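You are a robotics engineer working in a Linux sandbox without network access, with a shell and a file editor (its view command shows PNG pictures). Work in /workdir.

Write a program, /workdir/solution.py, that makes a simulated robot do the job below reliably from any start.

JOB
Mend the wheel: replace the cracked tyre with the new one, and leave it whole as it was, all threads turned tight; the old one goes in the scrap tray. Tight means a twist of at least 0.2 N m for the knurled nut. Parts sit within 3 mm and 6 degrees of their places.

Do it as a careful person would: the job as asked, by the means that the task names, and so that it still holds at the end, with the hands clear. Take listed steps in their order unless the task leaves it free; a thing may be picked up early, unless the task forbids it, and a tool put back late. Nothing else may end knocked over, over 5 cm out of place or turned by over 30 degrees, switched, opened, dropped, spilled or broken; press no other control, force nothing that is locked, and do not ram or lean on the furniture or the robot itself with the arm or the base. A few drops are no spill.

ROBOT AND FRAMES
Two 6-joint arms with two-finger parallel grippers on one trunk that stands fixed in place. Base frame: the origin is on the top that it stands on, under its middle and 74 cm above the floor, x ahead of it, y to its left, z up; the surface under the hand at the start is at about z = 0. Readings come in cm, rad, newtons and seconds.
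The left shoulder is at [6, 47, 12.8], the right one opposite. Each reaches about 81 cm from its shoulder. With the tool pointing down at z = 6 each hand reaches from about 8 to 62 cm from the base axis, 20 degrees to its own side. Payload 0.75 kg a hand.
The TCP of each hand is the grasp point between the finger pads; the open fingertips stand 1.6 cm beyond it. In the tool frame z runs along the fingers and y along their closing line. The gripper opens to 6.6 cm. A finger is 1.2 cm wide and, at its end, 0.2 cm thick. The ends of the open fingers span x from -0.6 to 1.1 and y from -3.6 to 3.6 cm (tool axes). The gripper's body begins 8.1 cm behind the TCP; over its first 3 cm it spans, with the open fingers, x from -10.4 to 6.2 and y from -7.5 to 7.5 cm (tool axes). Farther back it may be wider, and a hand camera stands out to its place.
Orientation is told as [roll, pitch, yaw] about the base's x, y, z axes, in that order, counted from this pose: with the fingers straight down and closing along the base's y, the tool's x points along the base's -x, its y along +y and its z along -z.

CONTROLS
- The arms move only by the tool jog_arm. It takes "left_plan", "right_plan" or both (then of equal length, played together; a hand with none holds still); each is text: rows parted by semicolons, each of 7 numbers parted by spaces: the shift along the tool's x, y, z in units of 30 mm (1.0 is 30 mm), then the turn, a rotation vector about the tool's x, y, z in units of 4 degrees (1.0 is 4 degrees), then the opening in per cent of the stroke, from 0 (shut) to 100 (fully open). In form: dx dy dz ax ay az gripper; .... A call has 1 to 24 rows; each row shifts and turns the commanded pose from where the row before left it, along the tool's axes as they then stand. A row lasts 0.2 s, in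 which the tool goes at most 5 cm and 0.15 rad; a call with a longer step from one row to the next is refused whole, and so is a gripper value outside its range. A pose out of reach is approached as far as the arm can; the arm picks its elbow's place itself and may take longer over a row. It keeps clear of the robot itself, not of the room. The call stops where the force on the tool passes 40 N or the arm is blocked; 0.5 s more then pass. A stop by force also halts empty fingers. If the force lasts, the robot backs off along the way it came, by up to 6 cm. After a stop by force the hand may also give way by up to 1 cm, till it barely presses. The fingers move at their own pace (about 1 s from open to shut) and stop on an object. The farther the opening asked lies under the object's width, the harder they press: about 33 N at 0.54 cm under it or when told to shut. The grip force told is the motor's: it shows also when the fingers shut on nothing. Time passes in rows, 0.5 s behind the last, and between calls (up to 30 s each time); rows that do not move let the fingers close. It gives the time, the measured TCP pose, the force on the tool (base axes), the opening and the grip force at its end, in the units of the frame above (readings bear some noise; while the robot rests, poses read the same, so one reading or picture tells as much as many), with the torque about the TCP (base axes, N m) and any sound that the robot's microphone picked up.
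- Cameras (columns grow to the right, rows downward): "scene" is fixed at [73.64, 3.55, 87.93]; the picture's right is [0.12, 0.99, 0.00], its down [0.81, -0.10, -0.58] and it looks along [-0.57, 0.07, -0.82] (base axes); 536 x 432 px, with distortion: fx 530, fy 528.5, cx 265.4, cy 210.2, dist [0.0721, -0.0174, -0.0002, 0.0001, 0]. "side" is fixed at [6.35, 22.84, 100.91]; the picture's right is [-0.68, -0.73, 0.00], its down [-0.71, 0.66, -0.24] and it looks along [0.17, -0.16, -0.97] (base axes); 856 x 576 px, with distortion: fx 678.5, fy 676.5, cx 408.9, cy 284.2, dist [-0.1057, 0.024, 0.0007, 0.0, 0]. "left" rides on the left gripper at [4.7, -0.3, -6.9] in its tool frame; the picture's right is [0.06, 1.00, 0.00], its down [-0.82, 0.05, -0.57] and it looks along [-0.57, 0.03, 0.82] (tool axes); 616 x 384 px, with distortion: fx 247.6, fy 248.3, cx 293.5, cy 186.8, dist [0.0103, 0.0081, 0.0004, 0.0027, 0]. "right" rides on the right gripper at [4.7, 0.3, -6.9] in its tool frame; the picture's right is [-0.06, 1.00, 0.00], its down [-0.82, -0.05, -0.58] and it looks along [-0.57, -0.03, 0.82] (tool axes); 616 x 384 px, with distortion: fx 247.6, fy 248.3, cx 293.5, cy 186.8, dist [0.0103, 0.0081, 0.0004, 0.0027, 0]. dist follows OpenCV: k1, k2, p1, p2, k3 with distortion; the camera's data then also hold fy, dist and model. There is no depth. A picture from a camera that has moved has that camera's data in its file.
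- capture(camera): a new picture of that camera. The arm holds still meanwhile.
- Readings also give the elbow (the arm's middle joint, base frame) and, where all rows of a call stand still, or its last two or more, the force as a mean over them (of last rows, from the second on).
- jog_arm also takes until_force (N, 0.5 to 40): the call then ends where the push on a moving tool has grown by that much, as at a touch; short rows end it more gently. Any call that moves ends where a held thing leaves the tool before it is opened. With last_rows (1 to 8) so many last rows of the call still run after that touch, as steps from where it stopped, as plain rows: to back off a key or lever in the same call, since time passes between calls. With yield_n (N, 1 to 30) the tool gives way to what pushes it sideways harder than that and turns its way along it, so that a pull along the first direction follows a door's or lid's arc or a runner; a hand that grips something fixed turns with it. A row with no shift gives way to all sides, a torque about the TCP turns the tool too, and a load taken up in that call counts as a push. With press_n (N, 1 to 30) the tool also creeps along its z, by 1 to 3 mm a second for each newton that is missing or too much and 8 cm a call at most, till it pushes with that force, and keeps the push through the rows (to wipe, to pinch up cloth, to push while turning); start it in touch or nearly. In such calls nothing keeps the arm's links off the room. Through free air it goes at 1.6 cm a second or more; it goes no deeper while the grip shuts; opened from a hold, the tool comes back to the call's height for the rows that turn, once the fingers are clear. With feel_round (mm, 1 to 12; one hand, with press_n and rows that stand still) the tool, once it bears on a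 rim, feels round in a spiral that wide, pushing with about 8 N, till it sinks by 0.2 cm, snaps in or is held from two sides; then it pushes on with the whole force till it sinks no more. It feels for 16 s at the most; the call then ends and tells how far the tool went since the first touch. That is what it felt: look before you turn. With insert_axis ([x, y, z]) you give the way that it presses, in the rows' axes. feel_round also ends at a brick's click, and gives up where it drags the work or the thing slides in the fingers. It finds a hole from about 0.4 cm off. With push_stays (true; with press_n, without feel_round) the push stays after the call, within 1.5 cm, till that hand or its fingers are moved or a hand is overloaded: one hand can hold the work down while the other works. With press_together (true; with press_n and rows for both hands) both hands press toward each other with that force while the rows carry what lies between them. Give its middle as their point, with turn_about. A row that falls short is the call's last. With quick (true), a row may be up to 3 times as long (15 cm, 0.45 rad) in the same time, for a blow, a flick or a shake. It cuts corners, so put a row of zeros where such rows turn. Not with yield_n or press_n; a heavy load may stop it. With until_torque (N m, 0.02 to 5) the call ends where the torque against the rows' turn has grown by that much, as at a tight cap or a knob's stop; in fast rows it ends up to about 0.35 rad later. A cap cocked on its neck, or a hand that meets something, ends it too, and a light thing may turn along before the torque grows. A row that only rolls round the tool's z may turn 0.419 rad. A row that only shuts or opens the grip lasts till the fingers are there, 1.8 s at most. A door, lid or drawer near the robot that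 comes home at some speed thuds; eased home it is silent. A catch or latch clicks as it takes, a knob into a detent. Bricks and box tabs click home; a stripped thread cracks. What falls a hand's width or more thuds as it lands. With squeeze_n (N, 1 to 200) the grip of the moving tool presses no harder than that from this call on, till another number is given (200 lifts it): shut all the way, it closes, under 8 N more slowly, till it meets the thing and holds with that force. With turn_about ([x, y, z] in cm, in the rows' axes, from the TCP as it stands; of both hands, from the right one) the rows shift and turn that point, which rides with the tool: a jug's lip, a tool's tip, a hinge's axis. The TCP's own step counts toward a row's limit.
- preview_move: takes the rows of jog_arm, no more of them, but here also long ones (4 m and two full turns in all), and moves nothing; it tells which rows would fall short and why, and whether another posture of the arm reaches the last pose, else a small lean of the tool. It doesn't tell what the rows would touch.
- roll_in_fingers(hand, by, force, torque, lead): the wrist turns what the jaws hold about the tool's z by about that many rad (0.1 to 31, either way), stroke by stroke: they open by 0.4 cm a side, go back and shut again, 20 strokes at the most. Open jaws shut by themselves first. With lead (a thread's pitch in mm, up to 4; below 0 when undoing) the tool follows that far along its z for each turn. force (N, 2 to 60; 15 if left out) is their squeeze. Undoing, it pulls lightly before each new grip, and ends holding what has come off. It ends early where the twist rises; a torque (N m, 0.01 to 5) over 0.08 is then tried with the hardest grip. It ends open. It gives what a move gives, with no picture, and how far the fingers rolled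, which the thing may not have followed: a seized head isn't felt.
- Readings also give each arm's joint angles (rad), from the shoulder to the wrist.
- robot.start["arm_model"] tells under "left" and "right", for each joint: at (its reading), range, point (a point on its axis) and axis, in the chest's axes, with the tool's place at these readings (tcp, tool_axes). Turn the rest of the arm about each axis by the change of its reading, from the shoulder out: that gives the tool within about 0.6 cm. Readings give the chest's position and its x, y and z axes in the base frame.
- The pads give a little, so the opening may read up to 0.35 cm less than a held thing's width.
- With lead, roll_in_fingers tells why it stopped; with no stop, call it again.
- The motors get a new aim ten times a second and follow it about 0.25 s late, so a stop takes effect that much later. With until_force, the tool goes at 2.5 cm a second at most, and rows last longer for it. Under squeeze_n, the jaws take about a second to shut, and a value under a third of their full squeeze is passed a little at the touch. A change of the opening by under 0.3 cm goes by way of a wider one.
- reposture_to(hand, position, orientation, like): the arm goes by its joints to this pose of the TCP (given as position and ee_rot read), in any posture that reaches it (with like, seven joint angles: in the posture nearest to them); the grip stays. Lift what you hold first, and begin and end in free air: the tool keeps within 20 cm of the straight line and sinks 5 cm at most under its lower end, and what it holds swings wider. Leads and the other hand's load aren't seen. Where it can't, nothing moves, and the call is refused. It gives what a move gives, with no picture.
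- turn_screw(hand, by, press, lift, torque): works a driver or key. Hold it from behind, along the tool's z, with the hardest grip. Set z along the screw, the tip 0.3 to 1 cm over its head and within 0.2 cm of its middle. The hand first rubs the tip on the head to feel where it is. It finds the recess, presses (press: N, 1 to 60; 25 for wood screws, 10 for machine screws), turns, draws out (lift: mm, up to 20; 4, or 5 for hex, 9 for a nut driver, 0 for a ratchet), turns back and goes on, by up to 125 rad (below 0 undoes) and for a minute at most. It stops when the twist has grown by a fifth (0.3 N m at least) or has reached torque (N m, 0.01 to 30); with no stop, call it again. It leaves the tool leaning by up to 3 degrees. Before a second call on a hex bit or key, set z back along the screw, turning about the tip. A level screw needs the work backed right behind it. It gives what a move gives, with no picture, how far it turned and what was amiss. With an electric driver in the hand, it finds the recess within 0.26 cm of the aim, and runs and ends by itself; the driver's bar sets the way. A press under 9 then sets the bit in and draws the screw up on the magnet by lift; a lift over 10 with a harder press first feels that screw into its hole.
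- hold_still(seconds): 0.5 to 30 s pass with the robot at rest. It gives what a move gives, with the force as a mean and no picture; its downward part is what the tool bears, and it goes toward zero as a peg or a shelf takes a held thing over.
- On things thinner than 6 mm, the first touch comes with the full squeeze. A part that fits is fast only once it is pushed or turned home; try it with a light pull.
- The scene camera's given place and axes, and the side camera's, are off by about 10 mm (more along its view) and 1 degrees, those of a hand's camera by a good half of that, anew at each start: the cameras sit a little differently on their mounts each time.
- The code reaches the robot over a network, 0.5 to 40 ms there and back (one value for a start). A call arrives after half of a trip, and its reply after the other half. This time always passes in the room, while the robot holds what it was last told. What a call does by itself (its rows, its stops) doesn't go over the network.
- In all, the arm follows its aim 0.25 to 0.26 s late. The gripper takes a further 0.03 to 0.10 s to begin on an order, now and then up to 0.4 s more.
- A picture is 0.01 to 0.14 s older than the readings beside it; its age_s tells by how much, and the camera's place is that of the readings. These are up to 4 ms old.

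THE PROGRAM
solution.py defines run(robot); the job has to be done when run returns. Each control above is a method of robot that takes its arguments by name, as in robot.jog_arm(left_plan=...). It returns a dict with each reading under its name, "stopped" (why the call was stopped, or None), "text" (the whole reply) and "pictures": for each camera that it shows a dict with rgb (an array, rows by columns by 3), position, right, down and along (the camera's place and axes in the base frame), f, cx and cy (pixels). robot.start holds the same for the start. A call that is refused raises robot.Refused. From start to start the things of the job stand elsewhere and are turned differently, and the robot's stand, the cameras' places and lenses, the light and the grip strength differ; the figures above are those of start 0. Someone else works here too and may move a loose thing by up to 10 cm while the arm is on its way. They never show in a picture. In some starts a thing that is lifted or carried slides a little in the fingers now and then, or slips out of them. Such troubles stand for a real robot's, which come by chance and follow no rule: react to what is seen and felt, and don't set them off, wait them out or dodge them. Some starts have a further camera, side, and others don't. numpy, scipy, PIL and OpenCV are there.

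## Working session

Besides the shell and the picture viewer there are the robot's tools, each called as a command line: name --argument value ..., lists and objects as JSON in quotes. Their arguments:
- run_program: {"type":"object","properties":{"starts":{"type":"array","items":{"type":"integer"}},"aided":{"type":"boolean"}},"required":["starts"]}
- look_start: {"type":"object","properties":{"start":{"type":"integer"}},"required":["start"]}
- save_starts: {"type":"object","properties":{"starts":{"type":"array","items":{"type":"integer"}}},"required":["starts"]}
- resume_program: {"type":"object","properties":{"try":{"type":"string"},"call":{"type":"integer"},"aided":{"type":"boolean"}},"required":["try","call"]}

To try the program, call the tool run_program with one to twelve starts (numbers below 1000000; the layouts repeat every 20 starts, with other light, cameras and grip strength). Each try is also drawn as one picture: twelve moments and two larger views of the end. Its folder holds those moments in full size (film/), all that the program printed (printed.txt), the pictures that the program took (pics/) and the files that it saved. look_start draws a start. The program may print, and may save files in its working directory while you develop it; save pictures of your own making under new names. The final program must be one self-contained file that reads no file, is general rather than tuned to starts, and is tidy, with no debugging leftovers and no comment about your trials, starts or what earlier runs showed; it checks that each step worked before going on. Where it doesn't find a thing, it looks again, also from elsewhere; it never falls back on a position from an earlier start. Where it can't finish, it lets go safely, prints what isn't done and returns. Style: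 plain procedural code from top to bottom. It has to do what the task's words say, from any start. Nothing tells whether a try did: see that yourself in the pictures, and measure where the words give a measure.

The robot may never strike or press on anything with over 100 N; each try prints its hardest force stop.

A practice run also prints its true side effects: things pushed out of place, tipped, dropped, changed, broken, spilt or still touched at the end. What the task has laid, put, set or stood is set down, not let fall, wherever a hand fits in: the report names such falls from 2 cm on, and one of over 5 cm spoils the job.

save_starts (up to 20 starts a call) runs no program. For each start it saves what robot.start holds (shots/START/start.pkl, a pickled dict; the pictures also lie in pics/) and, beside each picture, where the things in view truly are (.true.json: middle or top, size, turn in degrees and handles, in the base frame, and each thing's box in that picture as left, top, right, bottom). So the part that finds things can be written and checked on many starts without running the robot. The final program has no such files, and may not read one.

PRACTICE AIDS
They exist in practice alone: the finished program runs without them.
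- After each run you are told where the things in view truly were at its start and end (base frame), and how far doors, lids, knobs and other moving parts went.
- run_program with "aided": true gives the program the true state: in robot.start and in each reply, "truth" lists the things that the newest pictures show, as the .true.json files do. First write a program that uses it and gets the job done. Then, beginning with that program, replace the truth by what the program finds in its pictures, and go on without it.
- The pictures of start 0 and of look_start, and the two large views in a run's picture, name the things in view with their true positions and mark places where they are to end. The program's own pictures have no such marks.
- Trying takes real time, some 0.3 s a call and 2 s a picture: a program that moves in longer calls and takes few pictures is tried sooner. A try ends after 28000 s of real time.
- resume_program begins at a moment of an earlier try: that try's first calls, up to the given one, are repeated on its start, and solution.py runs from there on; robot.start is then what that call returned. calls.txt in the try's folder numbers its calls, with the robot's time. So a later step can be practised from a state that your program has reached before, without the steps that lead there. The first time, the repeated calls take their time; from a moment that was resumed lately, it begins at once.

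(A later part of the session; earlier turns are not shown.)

```bash
cd /workdir && cat src/a_geom.py src/b_pic.py src/c_fingers.py src/d_arm.py
```

```text
from contextlib import suppress
from types import SimpleNamespace

import cv2
import numpy as np
from numpy.linalg import inv, norm
from scipy.spatial.transform import Rotation

UP = np.array([0.0, 0.0, 1.0])
FINGERS_DOWN = np.diag([-1.0, 1.0, -1.0])


# ---------------------------------------------------------------- poses (4 x 4, cm and rad)

def frame(R=np.eye(3), p=(0, 0, 0)):
    T = np.eye(4)
    T[:3, :3], T[:3, 3] = R, p
    return T


def shift(x=0.0, y=0.0, z=0.0):
    return frame(p=(x, y, z))


def turn(rotvec):
    return cv2.Rodrigues(np.array(rotvec, float))[0]


def turn_of(R):
    return Rotation.from_matrix(R).as_rotvec()


def twist(v):
    return frame(turn(v[3:]), v[:3])


def untwist(T):
    return np.r_[T[:3, 3], turn_of(T[:3, :3])]


def apply(T, points):
    return np.asarray(points) @ T[:3, :3].T + T[:3, 3]


def difference(A, B):
    """Shift and turn, in the axes both are given in, that take pose B to pose A."""
    return np.r_[A[:3, 3] - B[:3, 3], turn_of(A[:3, :3] @ B[:3, :3].T)]


def displaced(T, d):
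    return frame(turn(d[3:]) @ T[:3, :3], T[:3, 3] + d[:3])


def spin(angle):
    return frame(turn(angle * UP))


def flat(p, yaw=0.0):
    return shift(*p) @ spin(yaw)


def hand_pose(p, yaw, lean=0.0):
    """Fingers down, the camera looking toward yaw; a lean turns the camera further down."""
    return frame(turn(yaw * UP) @ turn([0, lean, 0]) @ FINGERS_DOWN, p)


def heading(angle):
    return np.array([np.cos(angle), np.sin(angle), 0.0])


def bearing(v):
    return np.arctan2(v[1], v[0])


def wrapped(angle, period=2 * np.pi):
    return (angle + period / 2) % period - period / 2


def aligning(a, b):
    """The least turn that takes direction a to direction b."""
    return Rotation.align_vectors([b], [a])[0].as_matrix()


def tilt_of(T):
    return np.arccos(np.clip(T[2, 2], -1, 1))


def yaw_of(T):
    return bearing(np.cross(T[:3, 1], UP))


def place_of(T):
    return T[:3, 3] * [1, 1, 0]


def at_height(T, z):
    return shift(z=z - T[2, 3]) @ T


def alike(A, B, distance, angle):
    miss = difference(A, B)
    return bool(norm(miss[:3]) < distance and norm(miss[3:]) < angle)


# ---------------------------------------------------------------- pictures

def camera_pose(pic):
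    u, _, vt = np.linalg.svd(np.array([pic["right"], pic["down"], pic["along"]]).T)
    return frame(u @ vt, pic["position"])


def project(pic, points):
    """Pixels of points that are given in the camera's frame."""
    k1, k2, p1, p2, k3 = pic.get("dist", np.zeros(5))
    z = np.maximum(points[..., 2], 1e-2)
    x, y = points[..., 0] / z, points[..., 1] / z
    r2 = np.minimum(x * x + y * y, 3.0)
    s = 1 + r2 * (k1 + r2 * (k2 + r2 * k3))
    u = x * s + 2 * p1 * x * y + p2 * (r2 + 2 * np.minimum(x * x, 3.0))
    v = y * s + p1 * (r2 + 2 * np.minimum(y * y, 3.0)) + 2 * p2 * x * y
    return np.stack([pic["f"] * u + pic["cx"], pic.get("fy", pic["f"]) * v + pic["cy"]], -1)


def sample(image, uv):
    shape = uv.shape[:-1]
    uv = np.clip(uv, -1e4, 1e4).astype("f4").reshape(shape[0], -1, 2)
    values = cv2.remap(image, uv, None, cv2.INTER_LINEAR, borderMode=cv2.BORDER_REPLICATE)
    return values.reshape(shape + image.shape[2:])


def in_picture(pic, uv, margin=2):
    rows, columns = pic["rgb"].shape[:2]
    u, v = uv[..., 0], uv[..., 1]
    return (u > margin) & (u < columns - 1 - margin) & (v > margin) & (v < rows - 1 - margin)


def layers(pic):
    """The picture as single values in which the parts' edges stand out."""
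    if "layers" not in pic:
        r, g, b = cv2.split(cv2.GaussianBlur(pic["rgb"].astype("f4"), (0, 0), 0.6))
        light = (r + g + b) / 3
        pic["layers"] = {"light": light, "dark": -light, "red": r - g, "not red": g - r,
                         "blue": b - r, "not blue": r - b,
                         "dull": np.minimum(np.minimum(r, g), b) - np.maximum(np.maximum(r, g), b)}
    return pic["layers"]


def find_edges(image, uv, normal, reach):
    """How far along each normal the image falls most steeply, and by how much."""
    steps = np.arange(-reach - 1.5, reach + 1.51, 0.5)
    values = sample(image, uv[:, None] + normal[:, None] * steps[None, :, None])
    fall, steps = values[:, :-4] - values[:, 4:], steps[2:-2]
    peak = (fall[:, 1:-1] >= fall[:, :-2]) & (fall[:, 1:-1] > fall[:, 2:])
    score = np.where(peak, fall[:, 1:-1], 0) * np.exp(-0.5 * (steps[1:-1] / (1.2 * reach)) ** 2)
    i, k = np.arange(len(uv)), np.argmax(score, 1) + 1
    a, b, c = fall[i, k - 1], fall[i, k], fall[i, k + 1]
    fine = np.clip(0.5 * (a - c) / np.minimum(a - 2 * b + c, -1e-6), -1, 1)
    return steps[k] + 0.5 * fine, np.where(peak[i, k - 1], b, 0)


def edge(layer, least, points, along, outward):
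    """A piece of outline: the layer falls by at least `least` across it, going outward."""
    return SimpleNamespace(layer=layer, least=least, points=points,
                           along=np.broadcast_to(along, points.shape),
                           outward=np.broadcast_to(outward, points.shape))


def circle(centre, radius, count):
    angles = (np.arange(count) + 0.5) * 2 * np.pi / count
    outward = np.c_[np.cos(angles), np.sin(angles), np.zeros(count)]
    return np.asarray(centre, float) + radius * outward, outward


def rim(layer, least, centre, radius, count, eye=None, facing=None):
    """A level circle; with `facing`, only the part whose wall faces the eye, or faces away."""
    points, outward = circle(centre, radius, count)
    if facing is not None:
        keep = (np.sum((eye - points) * outward, 1) > 0) == facing
        points, outward = points[keep], outward[keep]
    return edge(layer, least, points, np.cross(UP, outward), outward)


def sight_misses(eye, points, cylinder):
    """Whether the lines from the eye through the points pass by an upright (radius, low, high) cylinder."""
    radius, low, high = cylinder
    rays = points - eye
    ends = np.sort([(z - eye[2]) / (rays[:, 2] + 1e-9) for z in (low, high)], 0)
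    nearest = np.clip(-rays[:, :2] @ eye[:2] / (np.sum(rays[:, :2] ** 2, 1) + 1e-9), *ends)
    return norm(eye[:2] + nearest[:, None] * rays[:, :2], axis=1) > radius


def silhouette(layer, least, eye, cylinders):
    """The outer outline of a stack of cylinders."""
    pieces = []
    for radius, low, high in cylinders:
        for z, sense in ((low, -1), (high, 1)):
            points, outward = circle(z * UP, radius, 48)
            pieces.append((points, np.cross(UP, outward), outward + sense * UP))
        if norm(eye[:2]) > 2 * radius:
            heights = np.arange(low + 0.2, high - 0.1, 0.15)
            for side in (1, -1):
                outward = heading(bearing(eye) + side * np.arccos(radius / norm(eye[:2])))
                pieces.append(np.broadcast_arrays(radius * outward + np.outer(heights, UP), UP, outward))
    points, along, outward = (np.concatenate(part) for part in zip(*pieces))
    keep = np.all([sight_misses(eye, points + 0.02 * outward, cylinder) for cylinder in cylinders], 0)
    return edge(layer, least, points[keep], along[keep], outward[keep])


def match_edges(pic, T, edges, reach):
    """Model points, their edge normals, the edge pixels found, and how many were looked for."""
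    found, sought = [(np.zeros((0, 3)), np.zeros((0, 2)), np.zeros((0, 2)))], 0
    for e in edges:
        if len(e.points) == 0:
            continue
        uv = project(pic, apply(T, e.points))
        along = project(pic, apply(T, e.points + 0.01 * e.along)) - uv
        normal = np.c_[along[:, 1], -along[:, 0]] / (norm(along, axis=1)[:, None] + 1e-12)
        outward = project(pic, apply(T, e.points + 0.01 * e.outward)) - uv
        normal *= np.sign(np.sum(outward * normal, 1))[:, None]
        offset, fall = find_edges(layers(pic)[e.layer], uv, normal, reach)
        pixel = uv + normal * offset[:, None]
        seen, good = in_picture(pic, uv), in_picture(pic, pixel) & (fall > e.least)
        if "hidden" in pic:
            seen &= sample(pic["hidden"], uv) == 0
            good &= sample(pic["hidden"], pixel) == 0
        good &= seen
        sought += seen.sum()
        found.append((e.points[good], normal[good], pixel[good]))
    return [np.concatenate(part) for part in zip(*found)] + [sought]


def fit_pose(views, outline, guess, spread, reaches):
    """Pose of a thing whose outline(eye, pic) lies on the edges in all (picture, camera pose) views.

    `spread` tells how far it may be shifted and turned from the guess.
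    """
    T, axes = guess, np.kron(np.eye(2), guess[:3, :3])
    prior = axes.T @ np.diag(1 / np.asarray(spread, float) ** 2) @ axes
    for reach in reaches:
        matches = []
        for pic, camera in views:
            seen = inv(camera) @ T
            matches.append(match_edges(pic, seen, outline(inv(seen)[:3, 3], pic), reach))
        scale = max(0.35, reach / 5)
        for _ in range(4):
            info, pull, misses = np.zeros((6, 6)), np.zeros(6), []
            for (pic, camera), (points, normal, pixel, _) in zip(views, matches):
                seen = inv(camera) @ T
                uv = project(pic, apply(seen, points))
                slope = np.stack([np.sum((project(pic, apply(seen, points + 1e-4 * axis)) - uv) * normal, 1)
                                  for axis in np.eye(3)], 1) * 1e4
                J = np.c_[slope, np.cross(points, slope)]
                miss = np.sum((uv - pixel) * normal, 1)
                weight = 1 / (1 + (miss / scale) ** 2) ** 2 / (2.5 * scale) ** 2
                info += J.T @ (J * weight[:, None])
                pull += J.T @ (weight * miss)
                misses.append(miss)
            T = T @ twist(-np.linalg.solve(info + prior, pull + prior @ untwist(inv(guess) @ T)))
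    hits = int(np.sum(np.abs(np.concatenate(misses)) < 0.9))
    sought = sum(m[3] for m in matches)
    return SimpleNamespace(pose=T, hits=hits, share=hits / max(sought, 1), info=info)


def worth(fit):
    return fit.hits * fit.share


def best_fit(pic, outline, guesses, spread, reaches):
    return max((fit_pose([(pic, pic["pose"])], outline, guess, spread, reaches) for guess in guesses), key=worth)


def hide(pic, points, grow=2):
    """Marks as hidden what lies behind the hull of these points of the camera's frame."""
    mask = pic.setdefault("hidden", np.zeros(pic["rgb"].shape[:2], "u1"))
    hull = cv2.convexHull(np.clip(project(pic, points), -3000, 3000).round().astype("i4"))
    cv2.fillConvexPoly(mask, hull, 255)
    cv2.polylines(mask, [hull], True, 255, 2 * grow + 1)


# ---------------------------------------------------------------- the fingers as the hand's camera sees them

# Straight edges of the finger on the tool's +y side, y counted from its pad: start, direction.
NEAR_EDGE = np.array([[0.838, 0.173, 1.6], [0.199, 0.439, -1.0]])
TIP_EDGE = np.array([[0.0, 0.009, 1.6], [1.0, -0.062, -0.069]])
FAR_EDGE = np.array([[-0.146, -0.006, 1.6], [-0.363, 0.100, -1.0]])


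def finger_line(line, distances, gap, side):
    return (line[0] + np.outer(distances, line[1]) + [0, gap / 2, 0]) * [1, side, 1]


def finger_outline(eye, pic):
    edges = []
    for side in (1, -1):
        for line, distances, outward in ((NEAR_EDGE, np.linspace(0.15, 3.3, 30), [1, 0, 0]),
                                         (TIP_EDGE, np.linspace(-0.05, 0.4, 6), [0, -side, 0]),
                                         (FAR_EDGE, np.linspace(0.15, 5.5, 30), [0, -side, 0])):
            points = finger_line(line, distances, pic["gap"], side)
            edges.append(edge("dark", 8, points, line[1] * [1, side, 1], outward))
    return edges


def hide_fingers(pic, mount):
    for side in (1, -1):
        near = finger_line(NEAR_EDGE, [0, 3.0], pic["gap"], side)
        far = finger_line(FAR_EDGE, [0, 7.0], pic["gap"], side)
        tip = finger_line(NEAR_EDGE, [0], pic["gap"] - 0.35, side)
        root = np.vstack([near[1:], far[1:]])
        hide(pic, apply(inv(mount), np.vstack([near, far, tip])))
        hide(pic, apply(inv(mount), np.vstack([root, root + [0, 9 * side, 0]])))


def fit_mount(pics, given):
    """Where the camera truly sits on the hand, from the fingers' edges at several openings."""
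    views = [(pic, given) for pic in pics]
    spread = [1, 1, 1, 0.02, 0.02, 0.02]
    guesses = [frame(p=given[:3, :3] @ [x, y, z]) for z in (0, -1.2, 1.2)
               for x, y in ((0, 0), (0.7, 0), (-0.7, 0), (0, 0.7), (0, -0.7))]
    best = None
    for guess in guesses:
        fit = fit_pose(views, finger_outline, guess, spread, (20, 12, 6, 3, 2, 2))
        if best is None or fit.hits > best.hits:
            best = fit
        if best.share > 0.85:
            break
    return inv(best.pose) @ given, best.share


# ---------------------------------------------------------------- the arms: where the hand truly is

JOINTS = [0, 1, 3, 4, 5, 6]
# How far the real arm may differ from its model: six joint offsets, the shift of its foot,
# the lengths of upper arm and forearm, and the sag of shoulder and elbow.
ERROR_SPREAD = np.r_[np.radians([1.5, 1.5, 2.0, 3.5, 2.5, 2.5]), 2.0, 2.0, 0.25, 0.15, 0.15, 0.005, 0.005]


def make_arm(start, name):
    model, chest = start["arm_model"][name], np.array(start["chest position"])
    axes = np.array(model["axis"])[JOINTS]
    u, _, vt = np.linalg.svd(np.array(model["tool_axes"]).T)
    points = np.array(model["point"])[JOINTS] + chest
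    arm = SimpleNamespace(
        name=name, side=np.sign(points[0, 1]), at=np.array(model["at"])[JOINTS], points=points,
        axes=axes / norm(axes, axis=1)[:, None], tool=frame(u @ vt, np.array(model["tcp"]) + chest),
        limits=np.array(model["range"])[JOINTS], shoulder=points[1], errors=np.zeros(len(ERROR_SPREAD)),
        sightings=[], residue=np.zeros(6), lag=np.zeros(6), opening=6.6, mount=None)
    take_reading(arm, start)
    arm.aim = arm.q
    return arm


def forward(arm, q):
    """Tool pose, Jacobian and joint places that the model gives for these joint angles."""
    T, axes, points = np.eye(4), [], []
    for axis, point, angle in zip(arm.axes, arm.points, q - arm.at):
        axes.append(T[:3, :3] @ axis)
        points.append(apply(T, point))
        R = turn(axis * angle)
        T = T @ frame(R, point - R @ point)
    T, axes, points = T @ arm.tool, np.array(axes), np.array(points)
    return T, np.vstack([np.cross(axes, T[:3, 3] - points).T, axes.T]), points


def real_forward(arm, q, errors):
    T, J, points = forward(arm, q + errors[:6])
    upper, fore = points[2] - points[1], points[4] - points[2]
    sag = errors[11] * J[:, 1] * norm((upper + fore)[:2]) / 50 + errors[12] * J[:, 2] * norm(fore[:2]) / 30
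    stretch = errors[9] * upper / norm(upper) + errors[10] * fore / norm(fore)
    return displaced(T, sag + np.r_[errors[6:9] + stretch, 0, 0, 0]), J


def solve_joints(model, T, q):
    """Joint angles near q at which model(q) gives the pose T, or None."""
    for _ in range(60):
        reached, J = model(q)[:2]
        miss = difference(T, reached)
        if norm(miss[:3]) < 1e-3 and norm(miss[3:]) < 1e-4:
            return q
        step = np.linalg.solve(J + 1e-9 * np.eye(6), miss)
        q = q + step * min(1.0, 0.3 / np.abs(step).max())
    return None


def take_reading(arm, reply):
    R = Rotation.from_euler("xyz", reply[arm.name + "_ee_rot"]).as_matrix() @ FINGERS_DOWN
    arm.read = frame(R, reply[arm.name + "_position"])
    q = np.array(reply[arm.name + "_joint angles"])[JOINTS]
    finer = solve_joints(lambda q: forward(arm, q), arm.read, q)
    arm.q = finer if finer is not None and np.abs(finer - q).max() < 0.01 else q
    arm.gap = reply[arm.name + "_finger_gap"]
    arm.grip_force = reply[arm.name + "_finger_force"]
    arm.force = np.array(reply[arm.name + "_ft_force"])


def true_pose(arm, q=None):
    return displaced(real_forward(arm, arm.q if q is None else q, arm.errors)[0], arm.residue)


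def joints_for(arm, T, q=None):
    aim = displaced(T, -arm.residue)
    return solve_joints(lambda q: real_forward(arm, q, arm.errors), aim, arm.q if q is None else q)


def learn(arm, T, spread):
    """Takes in that the hand was seen at pose T, and fits the arm's errors to all such sightings."""
    arm.sightings = arm.sightings[:8] + arm.sightings[8:][-16:] + [(arm.q, T, np.asarray(spread))]

    def misses(errors):
        return np.concatenate([difference(real_forward(arm, q, errors)[0], seen) / s
                               for q, seen, s in arm.sightings] + [errors / ERROR_SPREAD])

    for _ in range(2 if len(arm.sightings) < 4 else 1):
        now = misses(arm.errors)
        J = np.array([(misses(arm.errors + 1e-3 * step) - now) * 1e3 for step in np.diag(ERROR_SPREAD)]).T
        arm.errors = arm.errors - np.linalg.lstsq(J, now, rcond=None)[0] * ERROR_SPREAD
    arm.residue = difference(T, real_forward(arm, arm.q, arm.errors)[0])
```

```bash
cd /workdir && cat src/e_move.py src/f_parts.py src/g_find.py src/h_travel.py
```

```text
# ---------------------------------------------------------------- moving

class Stuck(Exception):
    """The job cannot be carried on."""


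class Astray(Exception):
    """The part has come to lie somewhere else than it should, and has to be taken again."""


def call(job, control, **arguments):
    reply = getattr(job.robot, control)(**arguments)
    for arm in job.arms.values():
        take_reading(arm, reply)
    job.reply = reply
    DEBUG(job, control, arguments)
    return reply


def row(way, rotvec, opening):
    return np.r_[np.asarray(way) / 3, np.degrees(rotvec) / 4, np.clip(opening / 6.6 * 100, 0, 100)]


def rows_between(A, B, opening, step=3.0):
    rotvec = turn_of(A[:3, :3].T @ B[:3, :3])
    way = B[:3, 3] - A[:3, 3]
    count = int(max(1, np.ceil(norm(way) / step), np.ceil(norm(rotvec) / 0.135)))
    return [row((A[:3, :3] @ turn(rotvec * i / count)).T @ way / count, rotvec / count, opening)
            for i in range(count)]


def play(job, arm, rows, **options):
    for first in range(0, len(rows), 24):
        plan = "; ".join(" ".join(f"{v:.5f}" for v in values) for values in rows[first:first + 24])
        reply = call(job, "jog_arm", **{arm.name + "_plan": plan}, **options)
        if reply["stopped"]:
            break
    return reply


def still_rows(arm, count=1):
    return [row(np.zeros(3), np.zeros(3), arm.opening)] * count


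def friction(arm):
    """How far each joint trails its command while it moves; the shoulder's share grows with the reach."""
    return 1e-3 * np.array([1.5, 0.25 * norm((arm.read[:3, 3] - arm.shoulder)[:2]), 5.5, 2.0, 2.0, 1.5])


def move(job, arm, T, step=3.0, touching=False, **options):
    """One straight move of the hand to the true pose T, with the joints' friction taken up beforehand.

    In free air what the hand falls short is made good by the next move. While touching it is not:
    the soft arm then presses in step with how far its aim lies beyond what it touches.
    """
    before, goal = arm.q, joints_for(arm, within_reach(arm, T))
    if goal is None:
        raise Stuck(f"the {arm.name} hand cannot reach {T[:3, 3].round()}")
    (A, first), (B, last) = forward(arm, arm.aim)[:2], forward(arm, goal)[:2]
    way, trail = difference(B, A), friction(arm)
    rates = [np.linalg.solve(J, way) for J in (first, last)]
    leads = [np.where(np.abs(rate) > 0.002, np.sign(rate) * trail - arm.lag, 0) for rate in rates]
    ahead, end = forward(arm, arm.aim + leads[0])[0], forward(arm, goal + leads[1])[0]
    rows = rows_between(A, ahead, arm.opening) + rows_between(ahead, end, arm.opening, step)
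    reply = play(job, arm, rows + still_rows(arm, 2 if norm(way) > 1.5 else 1), **options)
    MOVES(arm.name, arm.aim, arm.lag, leads, goal, before, arm.q, touching, reply["stopped"], rates, trail, arm.force, options, _N[0])  #D
    if reply["stopped"]:
        arm.aim, arm.lag = arm.q, np.zeros(6)
    elif touching:
        arm.aim, arm.lag = goal, arm.lag + leads[1]
    else:
        moved = (np.abs(arm.q - before) > 0.004) & (np.abs(rates[1]) > 0.004)
        left = np.clip(arm.lag + leads[1] + goal - arm.q, -trail, trail)
        arm.aim, arm.lag = arm.q, np.where(moved, np.sign(rates[1]) * trail, left)
    if any(part.held is not None and part.arm is arm and arm.gap < part.kind.width - 0.6 for part in job.parts):
        raise Astray
    return reply


def settle(job, arm, T, within=0.08, tries=8):
    for _ in range(tries):
        miss = difference(T, true_pose(arm))
        if norm(miss[:2]) < within and abs(miss[2]) < 2 * within and norm(miss[3:]) < 0.012:
            break
        move(job, arm, T)


def set_fingers(job, arm, opening, **options):
    arm.opening = opening
    return play(job, arm, still_rows(arm), **options)


def open_fingers(job, arm, opening):
    set_fingers(job, arm, opening)
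    arm.aim = arm.q


def wrist_roll(arm):
    """How far the wrist is turned anticlockwise from its middle."""
    return np.sign(arm.axes[5, 2]) * arm.q[5]


def wind(job, arm, roll, rate=0.41, **options):
    """Sets the fingers, then turns the wrist alone to this roll. Tells how far it turned."""
    before = wrist_roll(arm)
    count = int(np.ceil(abs(roll - before) / rate))
    rows = [row(np.zeros(3), (before - roll) / max(count, 1) * UP, arm.opening)] * count
    play(job, arm, still_rows(arm) + rows, **options)
    arm.aim = np.r_[arm.aim[:5], arm.q[5]]
    return wrist_roll(arm) - before


def picture(job, arm):
    pic = job.robot.capture(camera=arm.name)["pictures"][arm.name]
    pic["gap"] = arm.gap
    if arm.mount is not None:
        hide_fingers(pic, arm.mount)
        pic["pose"] = true_pose(arm) @ arm.mount
    DEBUG(job, "picture", dict(arm=arm, pic=pic))
    return pic


# ---------------------------------------------------------------- the parts, each in its own axes from the middle of its foot

NUT_HEIGHT, NUT_RADIUS, NUT_BORE, PITCH = 2.69, 1.322, 0.424, 0.125
COLLAR_HEIGHT, COLLAR_RADIUS, KNURL_MIDDLE = 1.6, 0.8, 2.15
PLATE_RADIUS, PLATE_THICKNESS, HOLE_RADIUS, STUD_RADIUS = 6.6, 0.5, 0.5, 0.38
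TYRE_RADIUS, TYRE_HEIGHT, RING_RADIUS = 7.6, 3.0, 6.4
TRAY_HALF, TRAY_HEIGHT, TRAY_FLOOR = 9.5, 3.0, 0.4
STUDS = [4.0 * heading(angle) for angle in np.radians([0, 120, 240])]
TYRE_SEAT, PLATE_SEAT, NUT_SEAT, THREAD_TOP, STUD_TOP = 5.8, 8.8, 9.3, 10.0, 10.6


def nut_outline(eye, pic):
    shape = [(COLLAR_RADIUS, 0, COLLAR_HEIGHT), (NUT_RADIUS, COLLAR_HEIGHT, NUT_HEIGHT)]
    ends = [z for z, shown in ((NUT_HEIGHT, eye[2] > NUT_HEIGHT + 3), (0, eye[2] < -3)) if shown]
    return [silhouette("dull", 3, eye, shape)] + [rim("dark", 2, z * UP, NUT_BORE, 24) for z in ends]


def stud_outline(eye, pic):
    """The far half of a stud's end, and its two flanks, against the plate."""
    top = STUD_TOP - NUT_SEAT
    flanks = [heading(bearing(eye) + side * np.pi / 2) for side in (1, -1)]
    return [rim("not red", 10, top * UP, 0.335, 40, eye, False)] + \
        [edge("not red", 10, STUD_RADIUS * out + np.outer(np.linspace(0.6, 1.1, 5), UP), UP, out) for out in flanks]


def plate_outline(eye, pic):
    top = PLATE_THICKNESS * UP
    holes = [rim("not red", 15, stud + top, HOLE_RADIUS, 20) for stud in STUDS]
    return [rim("red", 15, top, PLATE_RADIUS, 160, eye, False),
            rim("red", 15, 0 * UP, PLATE_RADIUS, 80, eye, True)] + holes


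def new_tyre_outline(eye, pic):
    return [rim("not blue", 15, TYRE_HEIGHT * UP, RING_RADIUS, 160),
            rim("blue", 15, 2.5 * UP, TYRE_RADIUS, 120, eye, False)]


def old_tyre_outline(eye, pic):
    return [rim("light", 15, TYRE_HEIGHT * UP, RING_RADIUS, 160)]


def tray_outline(eye, pic):
    edges = []
    for angle in np.arange(4) * np.pi / 2:
        out, along = heading(angle), heading(angle + np.pi / 2)
        z = TRAY_HEIGHT if eye @ out < TRAY_HALF else 0
        points = TRAY_HALF * out + z * UP + np.outer(np.linspace(-8, 8, 40), along)
        edges.append(edge("red", 10, points, along, out))
    return edges


def wheel_outline(nuts):
    """The outline of the wheel with its plate on, and with nuts screwed home on these studs."""
    def outline(eye, pic):
        edges = [rim("red", 15, NUT_SEAT * UP, PLATE_RADIUS, 160, eye, False)]
        for k in nuts:
            top = STUDS[k] + (NUT_SEAT + NUT_HEIGHT) * UP
            edges += [rim("dark", 5, top, NUT_BORE, 24), rim("dull", 5, top, NUT_RADIUS, 48, eye, False)]
        return edges
    return outline


# ---------------------------------------------------------------- finding things

def colours(pic):
    """Which pixels have the colour of the plate, the tray, the new tyre or the table, and which none."""
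    if "colours" not in pic:
        r, g, b = cv2.split(np.log(cv2.GaussianBlur(pic["rgb"].astype("f4"), (0, 0), 0.8) + 8))
        u, v = r - g, b - g
        masks = {"red": (u > 0.3) & (v > -0.55 * u), "orange": (u > 0.25) & (v <= -0.55 * u),
                 "blue": (v - u > 0.35) & (v > 0.1), "table": (u < -0.04) & (v < -0.02) & (u + v < -0.2)}
        masks["grey"] = ~np.any(list(masks.values()), 0)
        masks["rubber"] = masks["grey"] & (g < np.median(np.append(g[masks["table"]], g.mean())))
        masks["table"] &= g > np.log(45)
        masks["dull"] = masks["grey"] | (g <= np.log(45))
        pic["colours"] = {name: mask.astype("f4") for name, mask in masks.items()}
    return pic["colours"]


def colour_at(pic, colour, points):
    """Whether the picture has the colour at these points, and whether it shows them at all."""
    local = apply(inv(pic["pose"]), points)
    uv = project(pic, local)
    shown = in_picture(pic, uv) & (local[..., 2] > 0.5 * norm(local, axis=-1))
    if "hidden" in pic:
        shown &= sample(pic["hidden"], uv) == 0
    return sample(colours(pic)[colour], uv) * shown, shown.astype("f4")


def grid(centre, half, cell):
    steps = np.arange(-round(half / cell), round(half / cell) + 1) * cell
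    return np.stack(np.meshgrid(steps, steps, [0.0], indexing="ij"), -1)[:, :, 0] + centre


def find_discs(pic, colour, z, has, has_not, centre, within, cell=0.25):
    """Scores and middles, best first, of level patterns of rings that have a colour and rings that have not."""
    size = max(outer for _, outer in has + has_not)
    points = grid([centre[0], centre[1], z], within + size, cell)
    there, shown = colour_at(pic, colour, points)
    radius = norm(grid(np.zeros(3), size, cell), axis=-1)
    score = 0
    for sign, rings in ((1, has), (-1, has_not)):
        kernel = sum((radius >= inner) & (radius <= outer) for inner, outer in rings).astype("f4")
        hits, seen = (cv2.filter2D(image.astype("f4"), -1, kernel / kernel.sum()) for image in (there, shown))
        score = score + sign * hits / (seen + 0.1)
    score[norm(points[..., :2] - np.asarray(centre)[:2], axis=-1) > within] = -1
    found = []
    while len(found) < 6 and score.max() > 0.25:
        best = np.unravel_index(np.argmax(score), score.shape)
        found.append((float(score[best]), points[best] * [1, 1, 0]))
        score[norm(points - points[best], axis=-1) < has[-1][1]] = -1
    return found


def find_plates(pic, z, centre, within):
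    return find_discs(pic, "red", z + PLATE_THICKNESS, [(5.2, 6.5), (0, 2.5)], [(6.9, 8.5)], centre, within)


def find_new_tyres(pic, z, centre, within):
    return find_discs(pic, "blue", z + 2.8, [(6.5, 7.5)], [(2.5, 6.1), (9.0, 10.0)], centre, within)


def find_old_tyres(pic, z, centre, within):
    return find_discs(pic, "rubber", z + 2.8, [(6.6, 7.5)], [(5.8, 6.3), (9.0, 10.0)], centre, within)


def find_trays(pic, centre, within):
    return find_discs(pic, "orange", 2.0, [(7.0, 9.5)], [(11.0, 14.0)], centre, within)


def find_nuts(pic, z, centre, within):
    return find_discs(pic, "grey", z + KNURL_MIDDLE, [(0, 1.2)], [(1.9, 2.7)], centre, within, 0.12)


def turned_to_studs(pic, pose, z):
    """The pose, turned so that the places of the studs, at this height, are where the plate's red is broken."""
    angles = np.radians(np.arange(0, 120, 2.0))
    patches = np.vstack([circle(stud + z * UP, 0.3, 6)[0] for stud in STUDS])
    red, shown = colour_at(pic, "red", np.array([apply(pose @ spin(angle), patches) for angle in angles]))
    breaks = (shown - red).sum(1) / (shown.sum(1) + 1)
    peaks = np.where(breaks > 0.7 * breaks.max(), breaks, 0)
    return pose @ spin(np.angle(np.sum(peaks * np.exp(3j * angles))) / 3)


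def columns(tops, radius):
    return np.c_[np.reshape(tops, (-1, 3)), np.full(np.size(tops) // 3, radius)]


# What is needed to find and handle each kind of part. `skin` are points on it that have its colour, `body` is
# its bulk as the tops and radii of columns, and `corners` are the radii and heights of the edges it can rest on.
# `grip` is the place of the TCP, and `pinch` that of the fingertips when they come aslant: ahead, aside and up.
NUT = SimpleNamespace(
    radius=NUT_RADIUS, outline=nut_outline, find=find_nuts, colour="dull",
    skin=circle(KNURL_MIDDLE * UP, 0.8, 8)[0], body=columns(NUT_HEIGHT * UP, NUT_RADIUS),
    corners=[(COLLAR_RADIUS, 0), (NUT_RADIUS, COLLAR_HEIGHT), (NUT_RADIUS, NUT_HEIGHT)],
    grip=np.array([0, 0, 2.6]), pinch=KNURL_MIDDLE * UP, width=2.62, opening=4.4)
PLATE = SimpleNamespace(
    radius=PLATE_RADIUS, outline=plate_outline, find=find_plates, colour="red",
    skin=circle(0.5 * UP, 5.7, 24)[0], body=np.array([[0, 0, PLATE_THICKNESS, PLATE_RADIUS], [0, 0, 2.1, 1.0]]),
    corners=[(PLATE_RADIUS, 0)], grip=np.array([0, 0, 2.3]), pinch=1.35 * UP, width=1.92, opening=4.0)
NEW_TYRE = SimpleNamespace(
    radius=TYRE_RADIUS, outline=new_tyre_outline, find=find_new_tyres, colour="blue",
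    skin=circle(2.8 * UP, 7, 24)[0], body=columns(circle(TYRE_HEIGHT * UP, 6.75, 36)[0], 0.9),
    corners=[(TYRE_RADIUS, 0.3), (RING_RADIUS, 0)], grip=np.array([0.37, 6.6, 2.0]), pinch=np.array([0, 6.6, 1.4]),
    width=1.88, opening=3.8)
OLD_TYRE = SimpleNamespace(**{**vars(NEW_TYRE), "outline": old_tyre_outline, "find": find_old_tyres, "colour": "grey"})


def foot_height(kind, tilt):
    """How far the middle of a tilted part's foot is above its lowest point."""
    return max(radius * abs(np.sin(tilt)) - z * np.cos(tilt) for radius, z in kind.corners)


# ---------------------------------------------------------------- getting from place to place

WRIST, WRIST_ROOM, LONGEST_REACH, SHORTEST_REACH = 20.0, 8.0, 60.3, 20.0
TRAVEL_HEIGHT, MAST_RADIUS, MAST_CLEARANCE = 16.0, 4.5, 15.0


def foot_of(arm):
    return (arm.shoulder + arm.errors[6:9]) * [1, 1, 0]


def outward(arm, p):
    return bearing(np.asarray(p) - foot_of(arm))


def roll_of(arm, T):
    return wrapped(yaw_of(T) - outward(arm, T[:3, 3]))


def wrist_place(arm, T):
    return apply(T, -WRIST * UP) - foot_of(arm) - arm.shoulder[2] * UP


def reach_to_spare(arm, T):
    """By how much the wrist stays within reach, and so far out that the elbow does not swing backward."""
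    wrist = wrist_place(arm, T)
    return min(LONGEST_REACH - norm(wrist), norm(wrist[:2]) - SHORTEST_REACH)


def within_reach(arm, T):
    """The pose, leaned outward if the wrist would otherwise be too far from the shoulder."""
    axis = np.cross(heading(outward(arm, T[:3, 3])), UP)
    for lean in np.arange(0, 0.6, 0.01):
        leaned = frame(turn(lean * axis) @ T[:3, :3], T[:3, 3])
        if norm(wrist_place(arm, leaned)) < LONGEST_REACH:
            return leaned
    return T


def bend_to_spare(arm, T):
    """Above zero while the wrist is bent down from the forearm, and not as far as its stop."""
    wrist = wrist_place(arm, T)
    pitch = np.arccos(min(norm(wrist) / LONGEST_REACH, 1)) - np.arcsin(wrist[2] / norm(wrist))
    along, _, across = (turn(bearing(wrist) * UP) @ turn([0, pitch, 0])).T @ T[:3, 2]
    return min(along + 0.5, -across - 0.2)


def rise(job, arm, z, **options):
    goal = at_height(true_pose(arm), z)
    for _ in range(3):
        if true_pose(arm)[2, 3] > z - 0.5 or move(job, arm, goal, **options)["stopped"]:
            break
    return true_pose(arm)[2, 3] > z - 1.0


def way_across(arm, A, B):
    """Poses from A to B that go round the arm's own foot and the mast, and keep the wrist from winding up."""
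    a, b = A[:3, 3], B[:3, 3]
    corners = [(0.0, a), (1.0, b)]
    for centre, radius in ((foot_of(arm), SHORTEST_REACH + 4), (np.zeros(3), MAST_CLEARANCE)):
        share = (centre - a)[:2] @ (b - a)[:2] / (norm((b - a)[:2]) ** 2 + 1e-6)
        nearest = a + share * (b - a)
        away = (nearest - centre) * [1, 1, 0]
        if 0.1 < share < 0.9 and norm(away) < radius - 1:
            corners.append((share, nearest + away * (radius / norm(away) - 1)))
    corners.sort(key=lambda corner: corner[0])
    shares, points = [corner[0] for corner in corners], np.array([corner[1] for corner in corners])
    rolls = roll_of(arm, A), roll_of(arm, B)
    steps = np.linspace(0, 1, 2 + int(abs(rolls[1] - rolls[0]) / 1.5))
    way = []
    for share in np.union1d(shares, steps)[1:-1]:
        p = np.array([np.interp(share, shares, points[:, k]) for k in range(3)])
        way.append(hand_pose(p, outward(arm, p) + np.interp(share, [0, 1], rolls)))
    return way + [B]


def travel(job, arm, T, height=TRAVEL_HEIGHT):
    """Up, across and down to T. False if something stopped the hand."""
    if not rise(job, arm, height):
        return False
    way = way_across(arm, true_pose(arm), at_height(T, max(height, T[2, 3])))
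    return not any(move(job, arm, pose, 3.5)["stopped"] for pose in way + [T] * int(T[2, 3] < height - 0.1))


def rest(job, arm, inward=0.35):
    yaw = -inward * arm.side
    return travel(job, arm, hand_pose(foot_of(arm) + 28 * heading(yaw) + 24 * UP, yaw))


def use(job, arm):
    """Sends the other arm out of the way."""
    if job.working not in (None, arm):
        rest(job, job.working)
    job.working = arm
    return arm
```

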